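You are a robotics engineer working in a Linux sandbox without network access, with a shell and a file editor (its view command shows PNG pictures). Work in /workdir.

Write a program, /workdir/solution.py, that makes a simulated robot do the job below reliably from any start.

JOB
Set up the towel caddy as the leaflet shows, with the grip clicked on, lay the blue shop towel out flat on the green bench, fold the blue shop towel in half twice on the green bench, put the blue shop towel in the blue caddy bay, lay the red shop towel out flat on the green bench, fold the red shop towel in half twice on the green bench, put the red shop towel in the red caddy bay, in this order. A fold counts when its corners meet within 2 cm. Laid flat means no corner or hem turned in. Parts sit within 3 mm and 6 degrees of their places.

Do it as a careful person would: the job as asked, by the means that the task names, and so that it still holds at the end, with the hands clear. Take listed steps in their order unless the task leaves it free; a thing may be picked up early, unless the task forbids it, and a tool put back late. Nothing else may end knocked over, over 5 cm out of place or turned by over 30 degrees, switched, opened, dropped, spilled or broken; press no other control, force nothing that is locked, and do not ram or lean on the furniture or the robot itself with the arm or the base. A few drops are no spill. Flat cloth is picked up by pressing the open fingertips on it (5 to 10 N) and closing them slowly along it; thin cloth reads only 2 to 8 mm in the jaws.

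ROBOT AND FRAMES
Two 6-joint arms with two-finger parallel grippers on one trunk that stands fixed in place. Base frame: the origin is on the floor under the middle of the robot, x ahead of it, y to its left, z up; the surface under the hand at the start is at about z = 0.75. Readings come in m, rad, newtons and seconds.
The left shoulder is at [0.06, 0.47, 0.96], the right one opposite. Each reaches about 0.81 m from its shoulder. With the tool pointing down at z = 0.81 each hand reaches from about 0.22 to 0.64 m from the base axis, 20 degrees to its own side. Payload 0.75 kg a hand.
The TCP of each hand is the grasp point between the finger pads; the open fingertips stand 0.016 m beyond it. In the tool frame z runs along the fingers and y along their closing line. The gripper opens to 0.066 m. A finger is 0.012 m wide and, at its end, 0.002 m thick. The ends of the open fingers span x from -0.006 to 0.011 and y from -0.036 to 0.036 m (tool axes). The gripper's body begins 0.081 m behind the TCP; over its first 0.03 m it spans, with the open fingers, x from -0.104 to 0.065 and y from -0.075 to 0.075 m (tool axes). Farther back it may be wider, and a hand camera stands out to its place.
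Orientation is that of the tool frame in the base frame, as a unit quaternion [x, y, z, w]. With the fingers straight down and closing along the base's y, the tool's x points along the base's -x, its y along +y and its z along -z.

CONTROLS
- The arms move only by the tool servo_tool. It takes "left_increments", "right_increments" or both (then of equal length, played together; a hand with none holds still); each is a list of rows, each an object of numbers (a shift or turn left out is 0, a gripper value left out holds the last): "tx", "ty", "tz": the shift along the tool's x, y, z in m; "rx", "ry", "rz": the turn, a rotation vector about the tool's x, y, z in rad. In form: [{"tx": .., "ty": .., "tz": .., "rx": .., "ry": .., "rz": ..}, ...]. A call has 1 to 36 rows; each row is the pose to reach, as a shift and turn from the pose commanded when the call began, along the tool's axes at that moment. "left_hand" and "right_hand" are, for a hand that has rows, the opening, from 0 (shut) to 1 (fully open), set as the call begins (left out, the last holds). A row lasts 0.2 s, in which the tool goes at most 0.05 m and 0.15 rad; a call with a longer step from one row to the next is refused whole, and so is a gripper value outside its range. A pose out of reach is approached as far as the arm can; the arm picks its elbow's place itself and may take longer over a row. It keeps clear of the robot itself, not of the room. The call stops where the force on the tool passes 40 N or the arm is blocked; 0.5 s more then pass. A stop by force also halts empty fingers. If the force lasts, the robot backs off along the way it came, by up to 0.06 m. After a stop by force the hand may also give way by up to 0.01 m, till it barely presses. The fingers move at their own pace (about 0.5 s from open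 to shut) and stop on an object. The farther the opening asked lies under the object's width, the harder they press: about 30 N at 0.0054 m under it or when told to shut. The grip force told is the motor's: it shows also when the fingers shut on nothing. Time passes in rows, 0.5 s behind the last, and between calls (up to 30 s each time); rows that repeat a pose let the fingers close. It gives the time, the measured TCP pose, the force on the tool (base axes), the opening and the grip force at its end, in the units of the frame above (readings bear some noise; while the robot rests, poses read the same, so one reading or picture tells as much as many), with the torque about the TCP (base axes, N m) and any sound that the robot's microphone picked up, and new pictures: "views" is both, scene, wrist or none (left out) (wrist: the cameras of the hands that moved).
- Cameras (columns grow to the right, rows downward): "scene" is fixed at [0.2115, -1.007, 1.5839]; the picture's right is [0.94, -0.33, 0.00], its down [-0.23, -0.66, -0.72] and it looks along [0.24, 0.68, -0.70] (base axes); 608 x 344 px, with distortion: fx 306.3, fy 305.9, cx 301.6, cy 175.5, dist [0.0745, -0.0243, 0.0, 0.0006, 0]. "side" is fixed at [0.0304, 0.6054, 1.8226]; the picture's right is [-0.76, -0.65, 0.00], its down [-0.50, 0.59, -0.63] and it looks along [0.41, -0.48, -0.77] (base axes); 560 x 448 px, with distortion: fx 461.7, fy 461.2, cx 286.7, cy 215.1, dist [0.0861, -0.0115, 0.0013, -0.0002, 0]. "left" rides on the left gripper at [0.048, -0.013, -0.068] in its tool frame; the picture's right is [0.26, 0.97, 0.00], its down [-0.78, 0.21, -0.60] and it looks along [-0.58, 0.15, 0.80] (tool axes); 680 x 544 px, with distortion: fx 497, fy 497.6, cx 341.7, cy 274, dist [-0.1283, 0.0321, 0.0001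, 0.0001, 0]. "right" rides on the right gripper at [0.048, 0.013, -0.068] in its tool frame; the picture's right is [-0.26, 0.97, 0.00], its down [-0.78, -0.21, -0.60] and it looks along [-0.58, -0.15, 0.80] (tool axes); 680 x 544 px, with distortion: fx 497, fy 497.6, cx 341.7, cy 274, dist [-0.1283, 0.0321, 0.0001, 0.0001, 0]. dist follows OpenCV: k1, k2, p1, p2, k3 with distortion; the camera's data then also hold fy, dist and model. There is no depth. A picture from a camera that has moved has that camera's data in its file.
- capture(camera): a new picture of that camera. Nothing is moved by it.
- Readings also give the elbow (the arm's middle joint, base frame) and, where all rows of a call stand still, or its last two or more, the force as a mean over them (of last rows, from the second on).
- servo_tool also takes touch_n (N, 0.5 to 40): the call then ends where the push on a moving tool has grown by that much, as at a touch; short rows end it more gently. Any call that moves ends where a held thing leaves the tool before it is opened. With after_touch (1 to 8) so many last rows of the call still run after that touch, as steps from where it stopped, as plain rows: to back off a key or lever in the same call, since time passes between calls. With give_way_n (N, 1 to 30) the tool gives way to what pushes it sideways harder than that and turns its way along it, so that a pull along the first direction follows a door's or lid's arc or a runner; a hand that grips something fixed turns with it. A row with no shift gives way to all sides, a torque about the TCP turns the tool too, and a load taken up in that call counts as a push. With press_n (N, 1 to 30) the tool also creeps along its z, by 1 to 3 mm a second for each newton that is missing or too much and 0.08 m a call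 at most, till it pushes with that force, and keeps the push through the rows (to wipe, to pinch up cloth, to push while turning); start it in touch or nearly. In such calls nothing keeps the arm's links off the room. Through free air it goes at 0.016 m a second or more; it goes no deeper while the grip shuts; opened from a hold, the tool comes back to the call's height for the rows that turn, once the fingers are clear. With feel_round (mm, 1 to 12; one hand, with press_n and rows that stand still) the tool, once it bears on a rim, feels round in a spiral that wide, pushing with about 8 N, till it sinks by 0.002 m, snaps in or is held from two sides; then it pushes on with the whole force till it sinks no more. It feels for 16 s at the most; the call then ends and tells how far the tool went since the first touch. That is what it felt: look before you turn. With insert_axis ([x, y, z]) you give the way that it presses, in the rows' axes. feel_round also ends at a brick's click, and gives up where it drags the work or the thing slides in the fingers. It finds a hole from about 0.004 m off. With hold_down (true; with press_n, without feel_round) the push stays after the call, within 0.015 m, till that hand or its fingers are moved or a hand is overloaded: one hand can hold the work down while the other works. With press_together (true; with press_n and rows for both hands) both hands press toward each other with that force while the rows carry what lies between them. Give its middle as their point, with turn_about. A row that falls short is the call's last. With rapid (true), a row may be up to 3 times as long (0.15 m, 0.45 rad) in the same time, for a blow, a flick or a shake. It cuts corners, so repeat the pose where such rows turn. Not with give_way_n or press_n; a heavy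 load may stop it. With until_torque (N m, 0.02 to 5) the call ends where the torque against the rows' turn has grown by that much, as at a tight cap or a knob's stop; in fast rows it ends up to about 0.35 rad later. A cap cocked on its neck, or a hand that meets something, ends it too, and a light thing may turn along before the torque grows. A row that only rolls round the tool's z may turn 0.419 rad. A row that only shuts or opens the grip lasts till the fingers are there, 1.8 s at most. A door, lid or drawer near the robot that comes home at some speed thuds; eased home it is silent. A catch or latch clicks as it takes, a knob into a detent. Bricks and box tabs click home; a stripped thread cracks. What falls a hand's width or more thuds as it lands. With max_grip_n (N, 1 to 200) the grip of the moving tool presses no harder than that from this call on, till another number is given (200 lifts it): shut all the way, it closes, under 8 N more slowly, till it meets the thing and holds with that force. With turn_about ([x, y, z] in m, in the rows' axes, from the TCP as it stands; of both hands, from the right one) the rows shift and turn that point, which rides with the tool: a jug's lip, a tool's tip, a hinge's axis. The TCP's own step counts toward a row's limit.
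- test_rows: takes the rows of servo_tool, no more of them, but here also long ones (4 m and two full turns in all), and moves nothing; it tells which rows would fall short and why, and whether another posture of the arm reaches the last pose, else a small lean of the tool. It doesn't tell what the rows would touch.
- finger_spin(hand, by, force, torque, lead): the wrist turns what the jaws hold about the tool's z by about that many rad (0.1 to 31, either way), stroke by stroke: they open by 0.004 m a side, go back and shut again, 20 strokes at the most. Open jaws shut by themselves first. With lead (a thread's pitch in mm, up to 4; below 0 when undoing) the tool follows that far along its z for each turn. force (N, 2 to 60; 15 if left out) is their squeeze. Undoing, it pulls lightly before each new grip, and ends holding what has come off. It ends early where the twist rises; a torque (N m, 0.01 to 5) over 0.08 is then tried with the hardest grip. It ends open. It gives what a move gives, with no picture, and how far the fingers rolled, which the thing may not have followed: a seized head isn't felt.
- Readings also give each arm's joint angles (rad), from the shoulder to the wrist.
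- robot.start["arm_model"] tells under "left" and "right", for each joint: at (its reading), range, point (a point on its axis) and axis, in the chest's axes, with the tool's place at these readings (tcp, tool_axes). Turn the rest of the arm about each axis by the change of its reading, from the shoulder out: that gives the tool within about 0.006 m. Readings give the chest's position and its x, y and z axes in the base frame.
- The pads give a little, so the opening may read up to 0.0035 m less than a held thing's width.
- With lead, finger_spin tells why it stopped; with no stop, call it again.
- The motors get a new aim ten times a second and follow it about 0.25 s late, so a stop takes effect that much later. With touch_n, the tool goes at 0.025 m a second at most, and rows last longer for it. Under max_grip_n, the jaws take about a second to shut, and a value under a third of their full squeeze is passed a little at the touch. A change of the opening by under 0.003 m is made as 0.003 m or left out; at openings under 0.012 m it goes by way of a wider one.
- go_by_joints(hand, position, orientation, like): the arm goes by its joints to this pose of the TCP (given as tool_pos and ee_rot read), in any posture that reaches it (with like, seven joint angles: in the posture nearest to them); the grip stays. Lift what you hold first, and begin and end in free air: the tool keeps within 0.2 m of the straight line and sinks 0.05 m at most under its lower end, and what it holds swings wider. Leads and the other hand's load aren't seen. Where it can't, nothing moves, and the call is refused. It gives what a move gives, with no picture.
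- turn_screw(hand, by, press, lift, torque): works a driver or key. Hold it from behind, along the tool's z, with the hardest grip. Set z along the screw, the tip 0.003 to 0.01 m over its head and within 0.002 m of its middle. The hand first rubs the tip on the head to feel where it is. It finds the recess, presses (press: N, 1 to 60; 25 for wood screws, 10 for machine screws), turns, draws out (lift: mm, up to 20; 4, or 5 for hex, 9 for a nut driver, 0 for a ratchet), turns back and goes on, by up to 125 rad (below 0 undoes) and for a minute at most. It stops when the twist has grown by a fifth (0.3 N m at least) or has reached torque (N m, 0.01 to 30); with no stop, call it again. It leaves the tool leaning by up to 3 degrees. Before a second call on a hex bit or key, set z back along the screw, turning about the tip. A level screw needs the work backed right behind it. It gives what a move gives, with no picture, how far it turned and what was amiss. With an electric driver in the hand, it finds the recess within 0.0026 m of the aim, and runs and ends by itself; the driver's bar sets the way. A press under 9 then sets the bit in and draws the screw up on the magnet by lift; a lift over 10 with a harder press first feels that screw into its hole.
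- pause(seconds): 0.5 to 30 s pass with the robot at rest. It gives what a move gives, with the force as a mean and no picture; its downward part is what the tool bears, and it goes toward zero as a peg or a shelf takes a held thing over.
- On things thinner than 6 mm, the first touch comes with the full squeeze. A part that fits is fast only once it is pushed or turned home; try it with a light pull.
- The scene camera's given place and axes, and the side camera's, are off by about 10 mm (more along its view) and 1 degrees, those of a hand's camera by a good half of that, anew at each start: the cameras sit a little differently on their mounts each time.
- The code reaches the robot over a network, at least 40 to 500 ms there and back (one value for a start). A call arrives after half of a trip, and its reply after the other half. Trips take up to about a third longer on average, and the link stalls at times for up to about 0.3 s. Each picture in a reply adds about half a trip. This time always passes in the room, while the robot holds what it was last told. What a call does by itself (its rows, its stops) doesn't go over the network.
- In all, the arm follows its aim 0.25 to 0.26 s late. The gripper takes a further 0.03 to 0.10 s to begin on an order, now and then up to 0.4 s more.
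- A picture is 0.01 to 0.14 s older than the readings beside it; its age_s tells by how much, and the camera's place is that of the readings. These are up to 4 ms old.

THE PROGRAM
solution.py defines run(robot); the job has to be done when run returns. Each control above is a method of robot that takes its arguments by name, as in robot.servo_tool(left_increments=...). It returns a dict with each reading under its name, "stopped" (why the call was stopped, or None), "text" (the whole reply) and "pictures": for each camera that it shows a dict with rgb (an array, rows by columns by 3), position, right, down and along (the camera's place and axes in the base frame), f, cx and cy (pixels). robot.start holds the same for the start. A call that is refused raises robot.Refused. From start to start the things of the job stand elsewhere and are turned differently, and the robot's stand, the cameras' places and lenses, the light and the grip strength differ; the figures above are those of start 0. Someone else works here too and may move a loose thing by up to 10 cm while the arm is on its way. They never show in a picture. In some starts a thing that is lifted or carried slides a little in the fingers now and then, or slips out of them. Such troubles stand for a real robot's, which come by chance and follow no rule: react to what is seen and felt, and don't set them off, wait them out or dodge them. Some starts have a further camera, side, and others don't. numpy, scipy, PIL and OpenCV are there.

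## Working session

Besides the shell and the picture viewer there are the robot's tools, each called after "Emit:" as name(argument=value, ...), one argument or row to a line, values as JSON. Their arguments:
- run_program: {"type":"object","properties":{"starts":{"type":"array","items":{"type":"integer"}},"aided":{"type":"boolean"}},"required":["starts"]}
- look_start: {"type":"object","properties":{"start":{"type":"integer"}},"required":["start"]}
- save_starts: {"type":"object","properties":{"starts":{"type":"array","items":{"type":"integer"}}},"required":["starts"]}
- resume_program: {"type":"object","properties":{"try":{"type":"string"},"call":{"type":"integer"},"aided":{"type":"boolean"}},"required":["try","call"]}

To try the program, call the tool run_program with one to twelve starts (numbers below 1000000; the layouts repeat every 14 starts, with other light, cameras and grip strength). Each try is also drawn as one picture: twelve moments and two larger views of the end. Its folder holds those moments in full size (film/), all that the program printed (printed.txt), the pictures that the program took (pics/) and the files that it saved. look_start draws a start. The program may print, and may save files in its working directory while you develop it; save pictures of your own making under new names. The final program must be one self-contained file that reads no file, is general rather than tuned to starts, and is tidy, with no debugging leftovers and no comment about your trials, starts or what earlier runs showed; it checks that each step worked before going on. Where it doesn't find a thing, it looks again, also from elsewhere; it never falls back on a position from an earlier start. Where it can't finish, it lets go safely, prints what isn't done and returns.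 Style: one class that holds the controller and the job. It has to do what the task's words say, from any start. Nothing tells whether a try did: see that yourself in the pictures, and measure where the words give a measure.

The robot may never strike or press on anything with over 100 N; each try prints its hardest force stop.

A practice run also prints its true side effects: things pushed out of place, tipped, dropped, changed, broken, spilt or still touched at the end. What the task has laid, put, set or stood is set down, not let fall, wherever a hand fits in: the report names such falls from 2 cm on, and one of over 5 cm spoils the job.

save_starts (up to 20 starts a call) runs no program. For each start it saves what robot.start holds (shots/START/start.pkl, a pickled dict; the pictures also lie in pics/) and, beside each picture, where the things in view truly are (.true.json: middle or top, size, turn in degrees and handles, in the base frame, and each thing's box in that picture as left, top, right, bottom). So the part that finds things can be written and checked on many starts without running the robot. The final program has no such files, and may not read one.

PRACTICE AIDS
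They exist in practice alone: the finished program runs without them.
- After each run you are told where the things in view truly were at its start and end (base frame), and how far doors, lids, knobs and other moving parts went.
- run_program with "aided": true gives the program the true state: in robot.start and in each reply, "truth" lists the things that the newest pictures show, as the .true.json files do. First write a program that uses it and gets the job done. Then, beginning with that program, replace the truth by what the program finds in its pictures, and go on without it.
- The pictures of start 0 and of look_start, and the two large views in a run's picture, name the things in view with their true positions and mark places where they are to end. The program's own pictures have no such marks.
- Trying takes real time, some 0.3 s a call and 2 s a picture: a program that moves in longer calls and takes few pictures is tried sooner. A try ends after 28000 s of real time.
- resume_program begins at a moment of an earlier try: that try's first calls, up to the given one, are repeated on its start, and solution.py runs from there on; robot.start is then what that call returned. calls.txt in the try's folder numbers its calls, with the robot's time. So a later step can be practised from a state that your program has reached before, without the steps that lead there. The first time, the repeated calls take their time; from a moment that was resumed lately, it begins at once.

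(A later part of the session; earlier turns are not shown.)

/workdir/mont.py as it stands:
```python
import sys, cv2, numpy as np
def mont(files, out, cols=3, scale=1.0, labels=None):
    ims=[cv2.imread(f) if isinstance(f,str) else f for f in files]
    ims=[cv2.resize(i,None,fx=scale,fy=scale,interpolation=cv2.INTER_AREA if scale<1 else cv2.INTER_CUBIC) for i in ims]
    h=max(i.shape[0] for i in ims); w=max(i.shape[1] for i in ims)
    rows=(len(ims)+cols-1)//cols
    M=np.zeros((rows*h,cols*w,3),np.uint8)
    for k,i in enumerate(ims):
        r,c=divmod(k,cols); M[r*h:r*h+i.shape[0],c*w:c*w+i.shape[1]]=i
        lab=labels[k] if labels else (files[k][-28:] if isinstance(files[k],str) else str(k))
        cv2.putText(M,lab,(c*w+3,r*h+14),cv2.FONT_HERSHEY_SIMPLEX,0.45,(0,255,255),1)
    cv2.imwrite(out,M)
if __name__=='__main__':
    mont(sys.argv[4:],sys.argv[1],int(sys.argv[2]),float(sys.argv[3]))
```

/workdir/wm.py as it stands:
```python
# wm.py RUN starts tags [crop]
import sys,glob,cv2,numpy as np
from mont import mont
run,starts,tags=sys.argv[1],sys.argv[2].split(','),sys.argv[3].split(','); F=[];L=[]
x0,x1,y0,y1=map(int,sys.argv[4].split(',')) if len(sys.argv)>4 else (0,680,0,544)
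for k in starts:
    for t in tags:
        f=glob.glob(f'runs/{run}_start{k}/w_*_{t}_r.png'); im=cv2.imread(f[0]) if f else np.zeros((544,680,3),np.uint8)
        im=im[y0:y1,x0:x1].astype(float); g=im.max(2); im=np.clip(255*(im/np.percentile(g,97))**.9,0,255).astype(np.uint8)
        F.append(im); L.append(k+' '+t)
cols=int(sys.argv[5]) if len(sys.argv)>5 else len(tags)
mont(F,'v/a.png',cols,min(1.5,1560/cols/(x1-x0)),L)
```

Emit:
run_program(
  starts=[125,126,127,128,129,130,131,132,133,134,135,136],
  aided=true,
)

```text
start 125: the program ran to its end; ended at 409 s after 260 calls; force stops 1, the hardest at 40 N; side effects: none; picture: runs/067_start125/film.png
truly, at the start (base frame, m): towel caddy middle [0.405, -0.38, 0.772], turned -97.0 degrees; caddy divider middle [0.594, -0.403, 0.792], turned -97.0 degrees; blue name clip middle [0.268, -0.363, 0.776], turned -97.0 degrees; red name clip middle [0.363, -0.374, 0.776], turned -97.0 degrees; divider grip middle [0.455, -0.386, 0.769], turned -97.0 degrees; blue shop towel middle [0.297, 0.231, 0.768], its own corners [[0.32, 0.31, 0.751], [0.263, 0.245, 0.751], [0.245, 0.111, 0.751], [0.38, 0.222, 0.751]], 24% lying open; green bench top [0.52, -0.05, 0.75], turned -90.0 degrees; blue caddy bay top [0.306, -0.367, 0.756], turned -97.0 degrees; red shop towel middle [0.499, 0.257, 0.767], its own corners [[0.396, 0.22, 0.752], [0.456, 0.223, 0.751], [0.594, 0.3, 0.751], [0.478, 0.359, 0.751]], 28% lying open; red caddy bay top [0.498, -0.391, 0.756], turned -97.0 degrees
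truly, at the end (base frame, m): towel caddy middle [0.405, -0.38, 0.772], turned -97.0 degrees; caddy divider middle [0.594, -0.403, 0.792], turned -97.0 degrees; blue name clip middle [0.268, -0.363, 0.776], turned -97.0 degrees; red name clip middle [0.363, -0.374, 0.776], turned -97.0 degrees; divider grip middle [0.455, -0.386, 0.769], turned -97.0 degrees; blue shop towel middle [0.466, -0.014, 0.754], its own corners [[0.396, -0.078, 0.751], [0.396, -0.079, 0.753], [0.403, -0.083, 0.759], [0.411, -0.08, 0.751]], 26% lying open; green bench top [0.52, -0.05, 0.75], turned -90.0 degrees; blue caddy bay top [0.306, -0.367, 0.756], turned -97.0 degrees; red shop towel middle [0.499, 0.257, 0.767], its own corners [[0.396, 0.22, 0.752], [0.456, 0.223, 0.751], [0.594, 0.3, 0.751], [0.478, 0.359, 0.751]], 28% lying open; red caddy bay top [0.498, -0.391, 0.756], turned -97.0 degrees; mug middle [0.39, -0.77, 0.972], turned -120.0 degrees; mug middle [0.57, -0.75, 0.972], turned -160.0 degrees

start 126: the program ran to its end; ended at 492 s after 264 calls; force stops 1, the hardest at 40 N; side effects: none; picture: runs/067_start126/film.png
truly, at the start (base frame, m): towel caddy middle [0.417, -0.388, 0.772], turned -86.0 degrees; caddy divider middle [0.607, -0.374, 0.792], turned -86.0 degrees; blue name clip middle [0.28, -0.398, 0.776], turned -86.0 degrees; red name clip middle [0.375, -0.391, 0.776], turned -86.0 degrees; divider grip middle [0.467, -0.384, 0.769], turned -86.0 degrees; blue shop towel middle [0.297, 0.231, 0.768], its own corners [[0.32, 0.31, 0.751], [0.263, 0.245, 0.751], [0.245, 0.111, 0.751], [0.38, 0.222, 0.751]], 24% lying open; green bench top [0.52, -0.05, 0.75], turned -90.0 degrees; blue caddy bay top [0.318, -0.395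, 0.756], turned -86.0 degrees; red shop towel middle [0.499, 0.257, 0.767], its own corners [[0.396, 0.22, 0.752], [0.456, 0.223, 0.751], [0.594, 0.3, 0.751], [0.478, 0.359, 0.751]], 28% lying open; red caddy bay top [0.511, -0.381, 0.756], turned -86.0 degrees; towel caddy leaflet middle [0.759, -0.38, 0.883], turned -90.0 degrees; mug middle [0.39, -0.77, 0.972], turned -120.0 degrees; mug middle [0.57, -0.75, 0.972], turned -160.0 degrees
truly, at the end (base frame, m): towel caddy middle [0.417, -0.388, 0.772], turned -86.0 degrees; caddy divider middle [0.607, -0.374, 0.792], turned -86.0 degrees; blue name clip middle [0.28, -0.398, 0.776], turned -86.0 degrees; red name clip middle [0.375, -0.391, 0.776], turned -86.0 degrees; divider grip middle [0.467, -0.384, 0.769], turned -86.0 degrees; blue shop towel middle [0.47, -0.024, 0.755], its own corners [[0.426, -0.107, 0.757], [0.387, -0.073, 0.751], [0.415, -0.098, 0.759], [0.432, -0.102, 0.754]], 28% lying open; green bench top [0.52, -0.05, 0.75], turned -90.0 degrees; blue caddy bay top [0.318, -0.395, 0.756], turned -86.0 degrees; red shop towel middle [0.499, 0.257, 0.767], its own corners [[0.396, 0.22, 0.752], [0.456, 0.223, 0.751], [0.594, 0.3, 0.751], [0.478, 0.359, 0.751]], 28% lying open; red caddy bay top [0.511, -0.381, 0.756], turned -86.0 degrees; mug middle [0.39, -0.77, 0.972], turned -120.0 degrees; mug middle [0.57, -0.75, 0.972], turned -160.0 degrees

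start 127: the program ran to its end; ended at 381 s after 239 calls; force stops 0; side effects: none; picture: runs/067_start127/film.png
truly, at the start (base frame, m): towel caddy middle [0.417, -0.382, 0.772], turned -82.0 degrees; caddy divider middle [0.605, -0.355, 0.792], turned -82.0 degrees; blue name clip middle [0.28, -0.401, 0.776], turned -82.0 degrees; red name clip middle [0.375, -0.388, 0.776], turned -82.0 degrees; divider grip middle [0.466, -0.375, 0.769], turned -82.0 degrees; blue shop towel middle [0.297, 0.231, 0.768], its own corners [[0.32, 0.31, 0.751], [0.263, 0.245, 0.751], [0.245, 0.111, 0.751], [0.38, 0.222, 0.751]], 24% lying open; green bench top [0.52, -0.05, 0.75], turned -90.0 degrees; blue caddy bay top [0.318, -0.396, 0.756], turned -82.0 degrees; red shop towel middle [0.499, 0.257, 0.767], its own corners [[0.396, 0.22, 0.752], [0.456, 0.223, 0.751], [0.594, 0.3, 0.751], [0.478, 0.359, 0.751]], 28% lying open; red caddy bay top [0.51, -0.369, 0.756], turned -82.0 degrees; towel caddy leaflet middle [0.759, -0.38, 0.883], turned -90.0 degrees
truly, at the end (base frame, m): towel caddy middle [0.417, -0.382, 0.772], turned -82.0 degrees; caddy divider middle [0.605, -0.355, 0.792], turned -82.0 degrees; blue name clip middle [0.28, -0.401, 0.776], turned -82.0 degrees; red name clip middle [0.375, -0.388, 0.776], turned -82.0 degrees; divider grip middle [0.466, -0.375, 0.769], turned -82.0 degrees; blue shop towel middle [0.453, 0.004, 0.755], its own corners [[0.367, -0.032, 0.752], [0.363, -0.023, 0.751], [0.395, -0.076, 0.756], [0.397, -0.068, 0.753]], 29% lying open; green bench top [0.52, -0.05, 0.75], turned -90.0 degrees; blue caddy bay top [0.318, -0.396, 0.756], turned -82.0 degrees; red shop towel middle [0.499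, 0.257, 0.767], its own corners [[0.396, 0.22, 0.752], [0.456, 0.223, 0.751], [0.594, 0.3, 0.751], [0.478, 0.359, 0.751]], 28% lying open; red caddy bay top [0.51, -0.369, 0.756], turned -82.0 degrees; mug middle [0.39, -0.77, 0.972], turned -120.0 degrees; mug middle [0.57, -0.75, 0.972], turned -160.0 degrees
FAILED see log

start 128: the program ran to its end; ended at 413 s after 267 calls; force stops 1, the hardest at 40 N; side effects: none; picture: runs/067_start128/film.png
truly, at the start (base frame, m): towel caddy middle [0.427, -0.388, 0.772], turned -96.0 degrees; caddy divider middle [0.616, -0.408, 0.792], turned -96.0 degrees; blue name clip middle [0.29, -0.374, 0.776], turned -96.0 degrees; red name clip middle [0.385, -0.384, 0.776], turned -96.0 degrees; divider grip middle [0.477, -0.393, 0.769], turned -96.0 degrees; blue shop towel middle [0.297, 0.231, 0.768], its own corners [[0.32, 0.31, 0.751], [0.263, 0.245, 0.751], [0.245, 0.111, 0.751], [0.38, 0.222, 0.751]], 24% lying open; green bench top [0.52, -0.05, 0.75], turned -90.0 degrees; blue caddy bay top [0.328, -0.378, 0.756], turned -96.0 degrees; red shop towel middle [0.499, 0.257, 0.767], its own corners [[0.396, 0.22, 0.752], [0.456, 0.223, 0.751], [0.594, 0.3, 0.751], [0.478, 0.359, 0.751]], 28% lying open; red caddy bay top [0.52, -0.398, 0.756], turned -96.0 degrees; towel caddy leaflet middle [0.759, -0.38, 0.883], turned -90.0 degrees; mug middle [0.39, -0.77, 0.972], turned -120.0 degrees
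truly, at the end (base frame, m): towel caddy middle [0.427, -0.388, 0.772], turned -96.0 degrees; caddy divider middle [0.616, -0.408, 0.792], turned -96.0 degrees; blue name clip middle [0.29, -0.374, 0.776], turned -96.0 degrees; red name clip middle [0.385, -0.384, 0.776], turned -96.0 degrees; divider grip middle [0.477, -0.393, 0.769], turned -96.0 degrees; blue shop towel middle [0.446, 0.008, 0.761], its own corners [[0.402, -0.028, 0.751], [0.389, 0.046, 0.751], [0.4, -0.078, 0.756], [0.408, -0.089, 0.757]], 31% lying open; green bench top [0.52, -0.05, 0.75], turned -90.0 degrees; blue caddy bay top [0.328, -0.378, 0.756], turned -96.0 degrees; red shop towel middle [0.499, 0.257, 0.767], its own corners [[0.396, 0.22, 0.752], [0.456, 0.223, 0.751], [0.594, 0.3, 0.751], [0.478, 0.359, 0.751]], 28% lying open; red caddy bay top [0.52, -0.398, 0.756], turned -96.0 degrees; mug middle [0.39, -0.77, 0.972], turned -120.0 degrees; mug middle [0.57, -0.75, 0.972], turned -160.0 degrees
FAILED see log

start 129: the program ran to its end; ended at 216 s after 140 calls; force stops 2, the hardest at 40 N; side effects: none; picture: runs/067_start129/film.png
truly, at the start (base frame, m): towel caddy middle [0.408, -0.375, 0.772], turned -90.0 degrees; caddy divider middle [0.598, -0.376, 0.792], turned -90.0 degrees; blue name clip middle [0.27, -0.373, 0.776], turned -90.0 degrees; red name clip middle [0.366, -0.374, 0.776], turned -90.0 degrees; divider grip middle [0.458, -0.375, 0.769], turned -90.0 degrees; blue shop towel middle [0.296, 0.231, 0.768], its own corners [[0.32, 0.31, 0.751], [0.263, 0.245, 0.751], [0.245, 0.111, 0.751], [0.38, 0.222, 0.751]], 24% lying open; green bench top [0.52, -0.05, 0.75], turned -90.0 degrees; blue caddy bay top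 [0.308, -0.374, 0.756], turned -90.0 degrees; red shop towel middle [0.499, 0.257, 0.767], its own corners [[0.396, 0.221, 0.752], [0.456, 0.223, 0.751], [0.594, 0.3, 0.751], [0.478, 0.359, 0.751]], 28% lying open; red caddy bay top [0.502, -0.375, 0.756], turned -90.0 degrees; towel caddy leaflet middle [0.735, -0.35, 0.883], turned -91.0 degrees; mug middle [0.39, -0.77, 0.972], turned -120.0 degrees; mug middle [0.57, -0.75, 0.972], turned -160.0 degrees
truly, at the end (base frame, m): towel caddy middle [0.408, -0.375, 0.772], turned -90.0 degrees; caddy divider middle [0.598, -0.376, 0.792], turned -90.0 degrees; blue name clip middle [0.27, -0.373, 0.776], turned -90.0 degrees; red name clip middle [0.366, -0.374, 0.776], turned -90.0 degrees; divider grip middle [0.458, -0.375, 0.769], turned -90.0 degrees; blue shop towel middle [0.431, -0.003, 0.753], its own corners [[0.359, 0.124, 0.751], [0.292, -0.113, 0.751], [0.551, -0.152, 0.766], [0.571, 0.114, 0.753]], 91% lying open; green bench top [0.52, -0.05, 0.75], turned -90.0 degrees; blue caddy bay top [0.308, -0.374, 0.756], turned -90.0 degrees; red shop towel middle [0.499, 0.257, 0.767], its own corners [[0.396, 0.221, 0.752], [0.456, 0.223, 0.751], [0.594, 0.3, 0.751], [0.478, 0.359, 0.751]], 28% lying open; red caddy bay top [0.502, -0.375, 0.756], turned -90.0 degrees; mug middle [0.39, -0.77, 0.972], turned -120.0 degrees; mug middle [0.57, -0.75, 0.972], turned -160.0 degrees
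FAILED see log

start 130: the program ran to its end; ended at 539 s after 349 calls; force stops 1, the hardest at 40 N; side effects: none; picture: runs/067_start130/film.png
truly, at the start (base frame, m): towel caddy middle [0.429, -0.403, 0.772], turned -94.0 degrees; caddy divider middle [0.618, -0.418, 0.792], turned -94.0 degrees; blue name clip middle [0.291, -0.393, 0.776], turned -94.0 degrees; red name clip middle [0.387, -0.4, 0.776], turned -94.0 degrees; divider grip middle [0.479, -0.407, 0.769], turned -94.0 degrees; blue shop towel middle [0.296, 0.231, 0.768], its own corners [[0.32, 0.31, 0.751], [0.263, 0.245, 0.751], [0.245, 0.111, 0.751], [0.38, 0.222, 0.751]], 24% lying open; green bench top [0.52, -0.05, 0.75], turned -90.0 degrees; blue caddy bay top [0.329, -0.396, 0.756], turned -94.0 degrees; red shop towel middle [0.499, 0.257, 0.767], its own corners [[0.396, 0.221, 0.752], [0.456, 0.223, 0.751], [0.594, 0.3, 0.751], [0.478, 0.359, 0.751]], 28% lying open; red caddy bay top [0.523, -0.41, 0.756], turned -94.0 degrees
truly, at the end (base frame, m): towel caddy middle [0.429, -0.403, 0.772], turned -94.0 degrees; caddy divider middle [0.618, -0.418, 0.792], turned -94.0 degrees; blue name clip middle [0.291, -0.393, 0.776], turned -94.0 degrees; red name clip middle [0.387, -0.4, 0.776], turned -94.0 degrees; divider grip middle [0.479, -0.407, 0.769], turned -94.0 degrees; blue shop towel middle [0.401, -0.015, 0.752], its own corners [[0.268, 0.06, 0.751], [0.543, 0.042, 0.751], [0.542, 0.041, 0.758], [0.269, 0.057, 0.759]], 51% lying open; green bench top [0.52, -0.05, 0.75], turned -90.0 degrees; blue caddy bay top [0.329, -0.396, 0.756], turned -94.0 degrees; red shop towel middle [0.499, 0.257, 0.767], its own corners [[0.396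, 0.221, 0.752], [0.456, 0.223, 0.751], [0.594, 0.3, 0.751], [0.478, 0.359, 0.751]], 28% lying open; red caddy bay top [0.523, -0.41, 0.756], turned -94.0 degrees; mug middle [0.39, -0.77, 0.972], turned -120.0 degrees; mug middle [0.57, -0.75, 0.972], turned -160.0 degrees
FAILED see log

start 131: the program ran to its end; ended at 410 s after 260 calls; force stops 0; side effects: none; picture: runs/067_start131/film.png
truly, at the start (base frame, m): towel caddy middle [0.402, -0.376, 0.772], turned -94.0 degrees; caddy divider middle [0.591, -0.388, 0.792], turned -94.0 degrees; blue name clip middle [0.264, -0.368, 0.776], turned -94.0 degrees; red name clip middle [0.36, -0.374, 0.776], turned -94.0 degrees; divider grip middle [0.452, -0.38, 0.769], turned -94.0 degrees; blue shop towel middle [0.297, 0.231, 0.768], its own corners [[0.32, 0.31, 0.751], [0.263, 0.245, 0.751], [0.245, 0.111, 0.751], [0.38, 0.222, 0.751]], 24% lying open; green bench top [0.52, -0.05, 0.75], turned -90.0 degrees; blue caddy bay top [0.302, -0.37, 0.756], turned -94.0 degrees; red shop towel middle [0.499, 0.257, 0.767], its own corners [[0.396, 0.22, 0.752], [0.456, 0.223, 0.751], [0.594, 0.3, 0.751], [0.478, 0.359, 0.751]], 28% lying open; red caddy bay top [0.495, -0.382, 0.756], turned -94.0 degrees
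truly, at the end (base frame, m): towel caddy middle [0.402, -0.376, 0.772], turned -94.0 degrees; caddy divider middle [0.591, -0.388, 0.792], turned -94.0 degrees; blue name clip middle [0.264, -0.368, 0.776], turned -94.0 degrees; red name clip middle [0.36, -0.374, 0.776], turned -94.0 degrees; divider grip middle [0.452, -0.38, 0.769], turned -94.0 degrees; blue shop towel middle [0.455, 0.001, 0.758], its own corners [[0.373, -0.015, 0.751], [0.35, 0.026, 0.751], [0.403, -0.087, 0.754], [0.414, -0.088, 0.752]], 33% lying open; green bench top [0.52, -0.05, 0.75], turned -90.0 degrees; blue caddy bay top [0.302, -0.37, 0.756], turned -94.0 degrees; red shop towel middle [0.499, 0.257, 0.767], its own corners [[0.396, 0.22, 0.752], [0.456, 0.223, 0.751], [0.594, 0.3, 0.751], [0.478, 0.359, 0.751]], 28% lying open; red caddy bay top [0.495, -0.382, 0.756], turned -94.0 degrees; mug middle [0.39, -0.77, 0.972], turned -120.0 degrees; mug middle [0.57, -0.75, 0.972], turned -160.0 degrees
FAILED see log

start 132: the program ran to its end; ended at 623 s after 317 calls; force stops 1, the hardest at 40 N; side effects: none; picture: runs/067_start132/film.png
truly, at the start (base frame, m): towel caddy middle [0.406, -0.4, 0.772], turned -89.0 degrees; caddy divider middle [0.596, -0.398, 0.792], turned -89.0 degrees; blue name clip middle [0.268, -0.401, 0.776], turned -89.0 degrees; red name clip middle [0.364, -0.4, 0.776], turned -89.0 degrees; divider grip middle [0.456, -0.399, 0.769], turned -89.0 degrees; blue shop towel middle [0.297, 0.231, 0.768], its own corners [[0.32, 0.31, 0.751], [0.263, 0.245, 0.751], [0.245, 0.111, 0.751], [0.38, 0.222, 0.751]], 24% lying open; green bench top [0.52, -0.05, 0.75], turned -90.0 degrees; blue caddy bay top [0.306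, -0.401, 0.756], turned -89.0 degrees; red shop towel middle [0.499, 0.257, 0.767], its own corners [[0.396, 0.22, 0.752], [0.456, 0.223, 0.751], [0.594, 0.3, 0.751], [0.478, 0.359, 0.751]], 28% lying open; red caddy bay top [0.5, -0.399, 0.756], turned -89.0 degrees
truly, at the end (base frame, m): towel caddy middle [0.406, -0.4, 0.772], turned -89.0 degrees; caddy divider middle [0.596, -0.398, 0.792], turned -89.0 degrees; blue name clip middle [0.268, -0.401, 0.776], turned -89.0 degrees; red name clip middle [0.364, -0.4, 0.776], turned -89.0 degrees; divider grip middle [0.456, -0.399, 0.769], turned -89.0 degrees; blue shop towel middle [0.445, 0.014, 0.759], its own corners [[0.391, -0.012, 0.751], [0.359, 0.111, 0.751], [0.397, -0.078, 0.759], [0.398, -0.082, 0.756]], 33% lying open; green bench top [0.52, -0.05, 0.75], turned -90.0 degrees; blue caddy bay top [0.306, -0.401, 0.756], turned -89.0 degrees; red shop towel middle [0.499, 0.257, 0.767], its own corners [[0.396, 0.22, 0.752], [0.456, 0.223, 0.751], [0.594, 0.3, 0.751], [0.478, 0.359, 0.751]], 28% lying open; red caddy bay top [0.5, -0.399, 0.756], turned -89.0 degrees; mug middle [0.39, -0.77, 0.972], turned -120.0 degrees; mug middle [0.57, -0.75, 0.972], turned -160.0 degrees
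FAILED see log

start 133: the program ran to its end; ended at 400 s after 260 calls; force stops 0; side effects: none; picture: runs/067_start133/film.png
truly, at the start (base frame, m): towel caddy middle [0.422, -0.408, 0.772], turned -100.0 degrees; caddy divider middle [0.61, -0.44, 0.792], turned -100.0 degrees; blue name clip middle [0.286, -0.384, 0.776], turned -100.0 degrees; red name clip middle [0.381, -0.4, 0.776], turned -100.0 degrees; divider grip middle [0.472, -0.416, 0.769], turned -100.0 degrees; blue shop towel middle [0.297, 0.231, 0.768], its own corners [[0.32, 0.31, 0.751], [0.263, 0.245, 0.751], [0.245, 0.111, 0.751], [0.38, 0.222, 0.751]], 24% lying open; green bench top [0.52, -0.05, 0.75], turned -90.0 degrees; blue caddy bay top [0.324, -0.391, 0.756], turned -100.0 degrees; red shop towel middle [0.499, 0.257, 0.767], its own corners [[0.396, 0.22, 0.752], [0.456, 0.223, 0.751], [0.594, 0.3, 0.751], [0.478, 0.359, 0.751]], 28% lying open; red caddy bay top [0.515, -0.424, 0.756], turned -100.0 degrees; towel caddy leaflet middle [0.759, -0.38, 0.883], turned -90.0 degrees; mug middle [0.39, -0.77, 0.972], turned -120.0 degrees
truly, at the end (base frame, m): towel caddy middle [0.422, -0.408, 0.772], turned -100.0 degrees; caddy divider middle [0.61, -0.44, 0.792], turned -100.0 degrees; blue name clip middle [0.286, -0.384, 0.776], turned -100.0 degrees; red name clip middle [0.381, -0.4, 0.776], turned -100.0 degrees; divider grip middle [0.472, -0.416, 0.769], turned -100.0 degrees; blue shop towel middle [0.45, 0.022, 0.757], its own corners [[0.39, 0.04, 0.751], [0.349, 0.058, 0.751], [0.392, -0.073, 0.755], [0.399, -0.067, 0.752]], 33% lying open; green bench top [0.52, -0.05, 0.75], turned -90.0 degrees; blue caddy bay top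 [0.324, -0.391, 0.756], turned -100.0 degrees; red shop towel middle [0.499, 0.257, 0.767], its own corners [[0.396, 0.22, 0.752], [0.456, 0.223, 0.751], [0.594, 0.3, 0.751], [0.478, 0.359, 0.751]], 28% lying open; red caddy bay top [0.515, -0.424, 0.756], turned -100.0 degrees; mug middle [0.39, -0.77, 0.972], turned -120.0 degrees; mug middle [0.57, -0.75, 0.972], turned -160.0 degrees
FAILED see log

start 134: the program ran to its end; ended at 467 s after 263 calls; force stops 1, the hardest at 40 N; side effects: none; picture: runs/067_start134/film.png
truly, at the start (base frame, m): towel caddy middle [0.422, -0.39, 0.772], turned -95.0 degrees; caddy divider middle [0.611, -0.407, 0.792], turned -95.0 degrees; blue name clip middle [0.285, -0.377, 0.776], turned -95.0 degrees; red name clip middle [0.38, -0.386, 0.776], turned -95.0 degrees; divider grip middle [0.472, -0.394, 0.769], turned -95.0 degrees; blue shop towel middle [0.297, 0.231, 0.768], its own corners [[0.32, 0.31, 0.751], [0.263, 0.245, 0.751], [0.245, 0.111, 0.751], [0.38, 0.222, 0.751]], 24% lying open; green bench top [0.52, -0.05, 0.75], turned -90.0 degrees; blue caddy bay top [0.322, -0.381, 0.756], turned -95.0 degrees; red shop towel middle [0.499, 0.257, 0.767], its own corners [[0.396, 0.22, 0.752], [0.456, 0.223, 0.751], [0.594, 0.3, 0.751], [0.478, 0.359, 0.751]], 28% lying open; red caddy bay top [0.516, -0.398, 0.756], turned -95.0 degrees
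truly, at the end (base frame, m): towel caddy middle [0.422, -0.39, 0.772], turned -95.0 degrees; caddy divider middle [0.611, -0.407, 0.792], turned -95.0 degrees; blue name clip middle [0.285, -0.377, 0.776], turned -95.0 degrees; red name clip middle [0.38, -0.386, 0.776], turned -95.0 degrees; divider grip middle [0.472, -0.394, 0.769], turned -95.0 degrees; blue shop towel middle [0.476, -0.009, 0.757], its own corners [[0.388, -0.054, 0.751], [0.415, -0.068, 0.753], [0.401, -0.063, 0.761], [0.408, -0.064, 0.751]], 25% lying open; green bench top [0.52, -0.05, 0.75], turned -90.0 degrees; blue caddy bay top [0.322, -0.381, 0.756], turned -95.0 degrees; red shop towel middle [0.499, 0.257, 0.767], its own corners [[0.396, 0.22, 0.752], [0.456, 0.223, 0.751], [0.594, 0.3, 0.751], [0.478, 0.359, 0.751]], 28% lying open; red caddy bay top [0.516, -0.398, 0.756], turned -95.0 degrees; mug middle [0.39, -0.77, 0.972], turned -120.0 degrees; mug middle [0.57, -0.75, 0.972], turned -160.0 degrees

start 135: the program ran to its end; ended at 499 s after 280 calls; force stops 1, the hardest at 40 N; side effects: none; picture: runs/067_start135/film.png
truly, at the start (base frame, m): towel caddy middle [0.417, -0.402, 0.772], turned -100.0 degrees; caddy divider middle [0.604, -0.435, 0.792], turned -100.0 degrees; blue name clip middle [0.281, -0.378, 0.776], turned -100.0 degrees; red name clip middle [0.375, -0.395, 0.776], turned -100.0 degrees; divider grip middle [0.466, -0.411, 0.769], turned -100.0 degrees; blue shop towel middle [0.297, 0.231, 0.768], its own corners [[0.32, 0.31, 0.751], [0.263, 0.245, 0.751], [0.245, 0.111, 0.751], [0.38, 0.222, 0.751]], 24% lying open; green bench top [0.52, -0.05, 0.75], turned -90.0 degrees; blue caddy bay top [0.318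, -0.385, 0.756], turned -100.0 degrees; red shop towel middle [0.499, 0.257, 0.767], its own corners [[0.396, 0.22, 0.752], [0.456, 0.223, 0.751], [0.594, 0.3, 0.751], [0.478, 0.359, 0.751]], 28% lying open; red caddy bay top [0.509, -0.418, 0.756], turned -100.0 degrees
truly, at the end (base frame, m): towel caddy middle [0.417, -0.402, 0.772], turned -100.0 degrees; caddy divider middle [0.604, -0.435, 0.792], turned -100.0 degrees; blue name clip middle [0.281, -0.378, 0.776], turned -100.0 degrees; red name clip middle [0.375, -0.395, 0.776], turned -100.0 degrees; divider grip middle [0.466, -0.411, 0.769], turned -100.0 degrees; blue shop towel middle [0.451, 0.013, 0.758], its own corners [[0.349, 0.022, 0.751], [0.35, 0.074, 0.751], [0.392, -0.072, 0.752], [0.401, -0.069, 0.751]], 34% lying open; green bench top [0.52, -0.05, 0.75], turned -90.0 degrees; blue caddy bay top [0.318, -0.385, 0.756], turned -100.0 degrees; red shop towel middle [0.499, 0.257, 0.767], its own corners [[0.396, 0.22, 0.752], [0.456, 0.223, 0.751], [0.594, 0.3, 0.751], [0.478, 0.359, 0.751]], 28% lying open; red caddy bay top [0.509, -0.418, 0.756], turned -100.0 degrees; mug middle [0.39, -0.77, 0.972], turned -120.0 degrees; mug middle [0.57, -0.75, 0.972], turned -160.0 degrees
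FAILED see log

start 136: the program ran to its end; ended at 428 s after 257 calls; force stops 0; side effects: none; picture: runs/067_start136/film.png
truly, at the start (base frame, m): towel caddy middle [0.414, -0.405, 0.772], turned -104.0 degrees; caddy divider middle [0.599, -0.45, 0.792], turned -104.0 degrees; blue name clip middle [0.28, -0.373, 0.776], turned -104.0 degrees; red name clip middle [0.374, -0.396, 0.776], turned -104.0 degrees; divider grip middle [0.463, -0.417, 0.769], turned -104.0 degrees; blue shop towel middle [0.297, 0.231, 0.768], its own corners [[0.32, 0.31, 0.751], [0.263, 0.245, 0.751], [0.245, 0.111, 0.751], [0.38, 0.222, 0.751]], 24% lying open; green bench top [0.52, -0.05, 0.75], turned -90.0 degrees; blue caddy bay top [0.317, -0.382, 0.756], turned -104.0 degrees; red shop towel middle [0.499, 0.257, 0.767], its own corners [[0.396, 0.22, 0.752], [0.456, 0.223, 0.751], [0.594, 0.3, 0.751], [0.478, 0.359, 0.751]], 28% lying open; red caddy bay top [0.506, -0.427, 0.756], turned -104.0 degrees; towel caddy leaflet middle [0.759, -0.38, 0.883], turned -90.0 degrees
truly, at the end (base frame, m): towel caddy middle [0.414, -0.405, 0.772], turned -104.0 degrees; caddy divider middle [0.599, -0.45, 0.792], turned -104.0 degrees; blue name clip middle [0.28, -0.373, 0.776], turned -104.0 degrees; red name clip middle [0.374, -0.396, 0.776], turned -104.0 degrees; divider grip middle [0.463, -0.417, 0.769], turned -104.0 degrees; blue shop towel middle [0.468, -0.015, 0.755], its own corners [[0.393, -0.072, 0.751], [0.395, -0.073, 0.753], [0.399, -0.079, 0.759], [0.41, -0.083, 0.756]], 27% lying open; green bench top [0.52, -0.05, 0.75], turned -90.0 degrees; blue caddy bay top [0.317, -0.382, 0.756], turned -104.0 degrees;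 red shop towel middle [0.499, 0.257, 0.767], its own corners [[0.396, 0.22, 0.752], [0.456, 0.223, 0.751], [0.594, 0.3, 0.751], [0.478, 0.359, 0.751]], 28% lying open; red caddy bay top [0.506, -0.427, 0.756], turned -104.0 degrees; mug middle [0.39, -0.77, 0.972], turned -120.0 degrees; mug middle [0.57, -0.75, 0.972], turned -160.0 degrees
```

```bash
cd /workdir; python3 an6.py 067; python3 wm.py 067 125,126,127,128,131,132,133,134,135,136 pinched,plumb 180,500,130,480 6; grep -v "TEXT\|unmoved\|taut\|saved" runs/067_start129/log.txt | cut -c1-220 | tail -22; grep -v "TEXT\|unmoved\|taut\|saved" runs/067_start130/log.txt | cut -c1-200 | tail -14
```

```text
125 z [12,1,1,5] strip x-mid [139,141,-133,-134] drawn in [-13,-13,16,16] plumb z [27,22,23,30] end [15,15,8] [2,1,-3] [1,1,3,9] MAX 15 w [55,39]
126 z [3,1,1,7] strip x-mid [141,140,-137,-135] drawn in [-14,-14,15,15] plumb z [33,35,13,35] end [6,45,17] [-5,29,4] [4,7,1,9] MAX 54 w [22,29]
127 z [4,1,1,6] strip x-mid [136,136,-141,-140] drawn in [-15,-14,17,17] plumb z [26,24,24,30] end [30,34,2] [36,45,-8] [3,2,1,6] MAX 62 w [40,40]
128 z [2,1,1,6] strip x-mid [141,145,-131,-134] drawn in [-11,-1,7,15] plumb z [23,1,1,22] end [6,19,8] [61,135,11] [7,1,1,6] MAX 136 w [31,34]
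131 z [3,1,1,6] strip x-mid [145,144,-132,-131] drawn in [-17,-16,20,19] plumb z [29,1,1,32] end [41,64,11] [73,114,1] [2,1,1,4] MAX 131 w [26,23]
132 z [3,1,1,6] strip x-mid [135,136,-138,-141] drawn in [-15,-12,11,15] plumb z [26,1,1,29] end [7,39,1] [70,193,4] [6,1,1,9] MAX 197 w [23,23]
133 z [10,1,1,6] strip x-mid [140,141,-131,-132] drawn in [-11,-10,16,16] plumb z [37,25,25,25] end [9,50,7] [107,125,-6] [2,1,1,5] MAX 138 w [36,43]
134 z [12,1,1,8] strip x-mid [140,145,-131,-134] drawn in [-11,-5,28,35] plumb z [26,11,41,34] end [20,-7,7] [10,-4,1] [1,1,3,11] MAX 30 w [29,35]
135 z [10,1,1,5] strip x-mid [130,132,-134,-134] drawn in [-9,-7,13,13] plumb z [30,1,1,29] end [52,51,9] [91,143,-3] [1,1,1,2] MAX 152 w [36,28]
136 z [3,1,1,6] strip x-mid [139,140,-135,-136] drawn in [-13,-14,16,16] plumb z [29,23,25,31] end [17,15,11] [11,10,4] [6,1,3,9] MAX 21 w [49,39]
[85 137s] pairs [[3.0, [0.451, 0.0585], [0.43, -0.114]], [6.0, [0.451, 0.0585], [0.395, -0.0762]]]
[93 152s] pinched [[[0.703, -1.1, 0.26], 0.0016, 0.5], [[2.0, 0.128, 0.788], 0.0054, 0.35]]
[104 168s] SEEN blue area 0.271 sides [35, 232, 160, 233] curl [-7, -8, 8, 42] bend [9, 11, 11, 25] TRUE [[[308, 78, 1], [337, -24, 1], [424, -123, 8], [452, 56, 11]], 0.28, 0.786, 'maxd', 232]
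[104 168s] STATE blue None
[104 168s] pairs [[4.9, [0.44, 0.0554], [0.429, -0.114]], [7.4, [0.44, 0.0554], [0.394, -0.0758]]]
[113 179s] pinched [[[-0.178, -0.471, 0.944], 0.0022, 0.45], [[3.3, -2.6, 0.822], 0.0022, 0.5]]
[127 194s] hanging 126.0 [0.0022, 0.0022]
[140 216s] SEEN blue area 0.905 sides [273, 261, 260, 263] curl [20, 11, -4, 1] bend [14, 5, 1, 1] TRUE [[[359, 124, 1], [292, -113, 1], [551, -152, 16], [571, 114, 3]], 0.91, 0.772, 'maxd', 360]
[140 216s] STATE blue None
Traceback (most recent call last):
  File "/workdir/devrun.py", line 69, in run
    try: f(robot)
         ~^^^^^^^
  File "solution.py", line 5, in run
    one(robot,'blue',bites=(0.040,[0.028,0.032,0.036][K%3]))
    ~~~^^^^^^^^^^^^^^^^^^^^^^^^^^^^^^^^^^^^^^^^^^^^^^^^^^^^^
  File "/workdir/exp6.py", line 45, in one
    s.put_away(colour)
    ~~~~~~~~~~^^^^^^^^
  File "/workdir/job.py", line 1742, in put_away
    raise JobError(f"the {colour} towel is not folded and stowed")
job.JobError: the blue towel is not folded and stowed
[349 539s] SEEN blue area 0.5 sides [137, 280, 137, 276] curl [2, 2, 2, 0] bend [1, 1, 1, 1] TRUE [[[268, 60, 1], [543, 42, 1], [542, 41, 8], [269, 57, 9]], 0.51, 0.761, 'maxd', 276]
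Traceback (most recent call last):
  File "/workdir/devrun.py", line 69, in run
    try: f(robot)
         ~^^^^^^^
  File "solution.py", line 5, in run
    one(robot,'blue',bites=(0.040,[0.028,0.032,0.036][K%3]))
    ~~~^^^^^^^^^^^^^^^^^^^^^^^^^^^^^^^^^^^^^^^^^^^^^^^^^^^^^
  File "/workdir/exp6.py", line 45, in one
    s.put_away(colour)
    ~~~~~~~~~~^^^^^^^^
  File "/workdir/job.py", line 1742, in put_away
    raise JobError(f"the {colour} towel is not folded and stowed")
job.JobError: the blue towel is not folded and stowed
```

View /workdir/v/a.png

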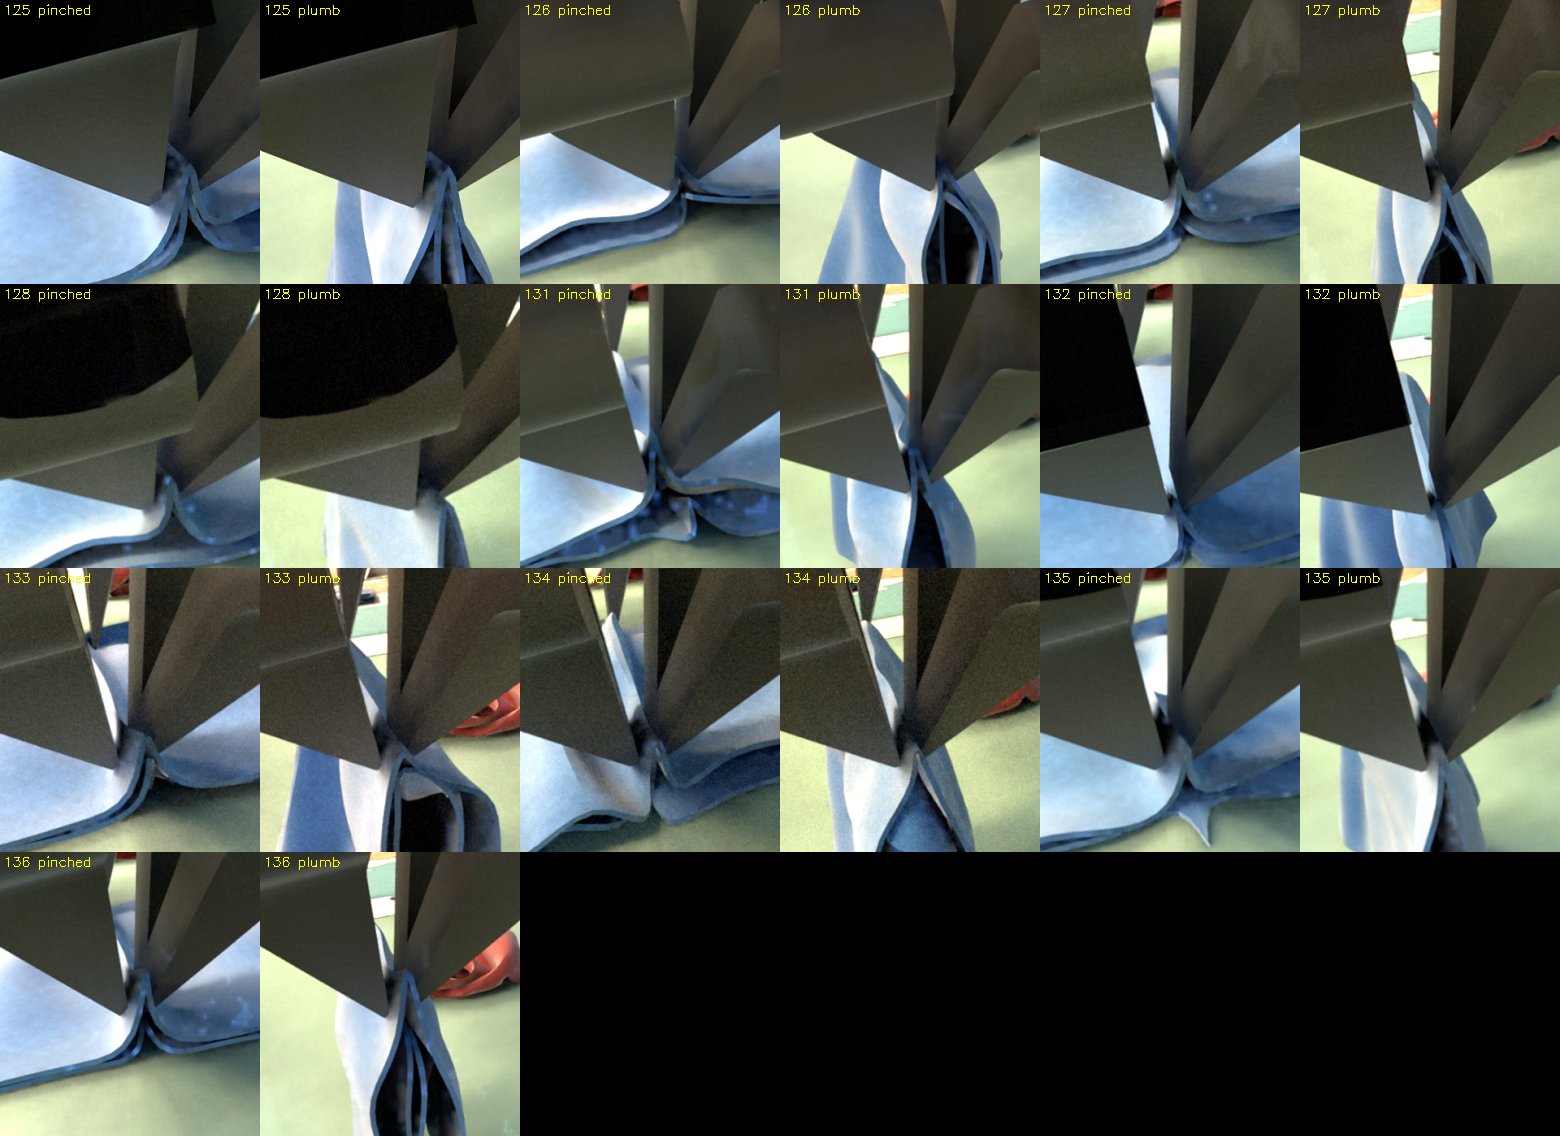

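```bash
cd /workdir; python3 an6.py 064; python3 an6.py 065; grep -h TUNE runs/06[45]*/log.txt | grep -o "style.*"; python3 an6.py 063; python3 an6.py 066; python3 wm.py 066 113,114,118,119,120,121 ma,pinched,plumb 140,540,100,544 6
```

```text
110 z [3,1,1,8] strip x-mid [142,141,-135,-134] drawn in [-26,-23,22,23] plumb z [35,27,14,20] end [12,27,26] [5,16,17] [2,2,1,9] MAX 32 w [78,59]
110 z [3,1,1,8] strip x-mid [142,141,-135,-134] drawn in [-15,-14,39,43] plumb z [15,13,28,45] end [7,-1,-14] [0,-10,-14] [1,3,1,13] MAX 27 w [47,37]
style': 'two', 'stages': [[40, 14, 7], [54, 0, 7]]}
style': 'two', 'stages': [[40, 0, 7], [66, 0, 7]]}
101 z [16,1,1,12] strip x-mid [132,136,-138,-137] drawn in [-22,-16,18,20] plumb z [32,12,13,22] end [16,17,8] [9,13,9] [1,1,2,20] MAX 22 w [69,66]
102 z [6,1,1,7] strip x-mid [137,138,-138,-138] drawn in [-30,-30,29,29] plumb z [36,32,31,33] end [8,9,12] [1,9,10] [3,4,4,11] MAX 18 w [32,43]
103 z [16,1,1,11] strip x-mid [138,142,-132,-131] drawn in [-30,-30,29,29] plumb z [38,28,29,35] end [21,22,20] [-11,-4,-5] [1,3,4,17] MAX 26 w [36,44]
104 z [12,5,3,5] strip x-mid [98,100,-158,-157] drawn in [-25,-21,28,27] plumb z [45,30,32,35] end [17,15,22] [2,6,10] [1,1,6,9] MAX 25 w [38,73]
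105 z [5,2,1,10] strip x-mid [137,139,-137,-137] drawn in [-27,-27,31,32] plumb z [35,15,29,34] end [27,7,4] [20,-1,-2] [1,1,2,15] MAX 35 w [48,50]
106 z [3,1,1,8] strip x-mid [145,146,-130,-131] drawn in [-12,-11,16,16] plumb z [16,12,14,21] end [7,11,3] [0,6,-3] [2,4,4,12] MAX 14 w [34,44]
107 z [5,1,1,10] strip x-mid [135,137,-137,-137] drawn in [-29,-20,22,27] plumb z [34,16,16,31] end [21,21,7] [13,10,-1] [3,1,2,18] MAX 26 w [35,35]
108 z [6,3,1,2] strip x-mid [139,139,-136,-137] drawn in [-30,-29,30,29] plumb z [31,29,28,30] end [11,13,14] [2,7,7] [1,1,2,5] MAX 16 w [32,43]
109 z [7,1,1,6] strip x-mid [139,141,-134,-135] drawn in [-29,-30,30,31] plumb z [35,34,32,35] end [7,9,9] [0,5,5] [1,2,3,14] MAX 17 w [35,45]
110 z [3,1,1,8] strip x-mid [142,141,-135,-134] drawn in [-26,-26,37,48] plumb z [30,27,29,59] end [12,17,-12] [2,6,-13] [1,2,2,11] MAX 36 w [36,46]
111 z [16,1,1,7] strip x-mid [136,140,-134,-135] drawn in [-26,-26,31,32] plumb z [38,33,30,35] end [7,11,11] [-1,20,18] [1,2,3,14] MAX 25 w [55,55]
112 z [3,1,1,5] strip x-mid [140,141,-135,-136] drawn in [-19,-18,24,20] plumb z [20,3,29,23] end [23,-5,6] [8,-14,-5] [1,2,1,9] MAX 36 w [36,31]
113 z [12,1,1,9] strip x-mid [124,124,-149,-132] drawn in [-26,-29,34,31] plumb z [31,24,23,45] end [6,10,-15] [5,11,-14] [4,5,4,12] MAX 36 w [48,84]
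114 z [3,1,1,8] strip x-mid [137,140,-126,-126] drawn in [-24,-21,33,39] plumb z [34,16,28,42] end [20,5,1] [14,3,-7] [5,2,5,11] MAX 30 w [36,41]
115 z [5,1,1,2] strip x-mid [128,128,-129,-131] drawn in [-19,-19,33,40] plumb z [32,29,39,61] end [5,-5,-16] [0,-17,-23] [1,4,1,2] MAX 31 w [90,48]
116 z [3,1,1,4] strip x-mid [141,135,-107,-127] drawn in [-12,-11,13,21] plumb z [23,13,12,24] end [10,15,3] [7,20,9] [4,2,4,13] MAX 25 w [31,70]
117 z [9,1,1,8] strip x-mid [131,131,-131,-129] drawn in [-16,-15,30,30] plumb z [34,27,27,32] end [9,8,7] [-1,11,7] [1,2,4,11] MAX 14 w [38,43]
118 z [23,4,1,8] strip x-mid [133,127,-120,-123] drawn in [-22,-15,35,36] plumb z [35,34,49,66] end [3,-9,-21] [-1,-7,-14] [2,10,3,11] MAX 27 w [51,42]
119 z [3,1,1,6] strip x-mid [132,129,-101,-95] drawn in [-27,-22,30,40] plumb z [44,15,43,58] end [38,7,9] [15,0,-4] [2,1,3,8] MAX 41 w [48,42]
120 z [2,1,1,1] strip x-mid [128,110,-126,-106] drawn in [-38,-29,28,28] plumb z [46,47,24,71] end [-4,21,-12] [-1,29,-6] [7,8,1,5] MAX 48 w [36,51]
121 z [13,1,1,5] strip x-mid [87,87,-92,-122] drawn in [-31,-33,27,31] plumb z [68,67,16,66] end [16,76,27] [-15,21,-28] [1,7,1,6] MAX 79 w [75,63]
122 z [3,1,1,2] strip x-mid [137,137,-132,-132] drawn in [-25,-24,30,30] plumb z [34,29,30,35] end [5,6,0] [1,8,-1] [3,5,5,6] MAX 11 w [36,60]
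123 z [3,1,1,6] strip x-mid [98,68,-108,-110] drawn in [-16,-17,14,15] plumb z [50,55,1,45] end [5,44,12] [-1,52,-7] [3,6,1,11] MAX 68 w [68,79]
124 z [1,1,1,11] strip x-mid [120,80,-92,-116] drawn in [-11,0,17,24] plumb z [15,4,48,46] end [16,-35,-24] [14,19,-3] [10,1,4,18] MAX 51 w [34,53]
```

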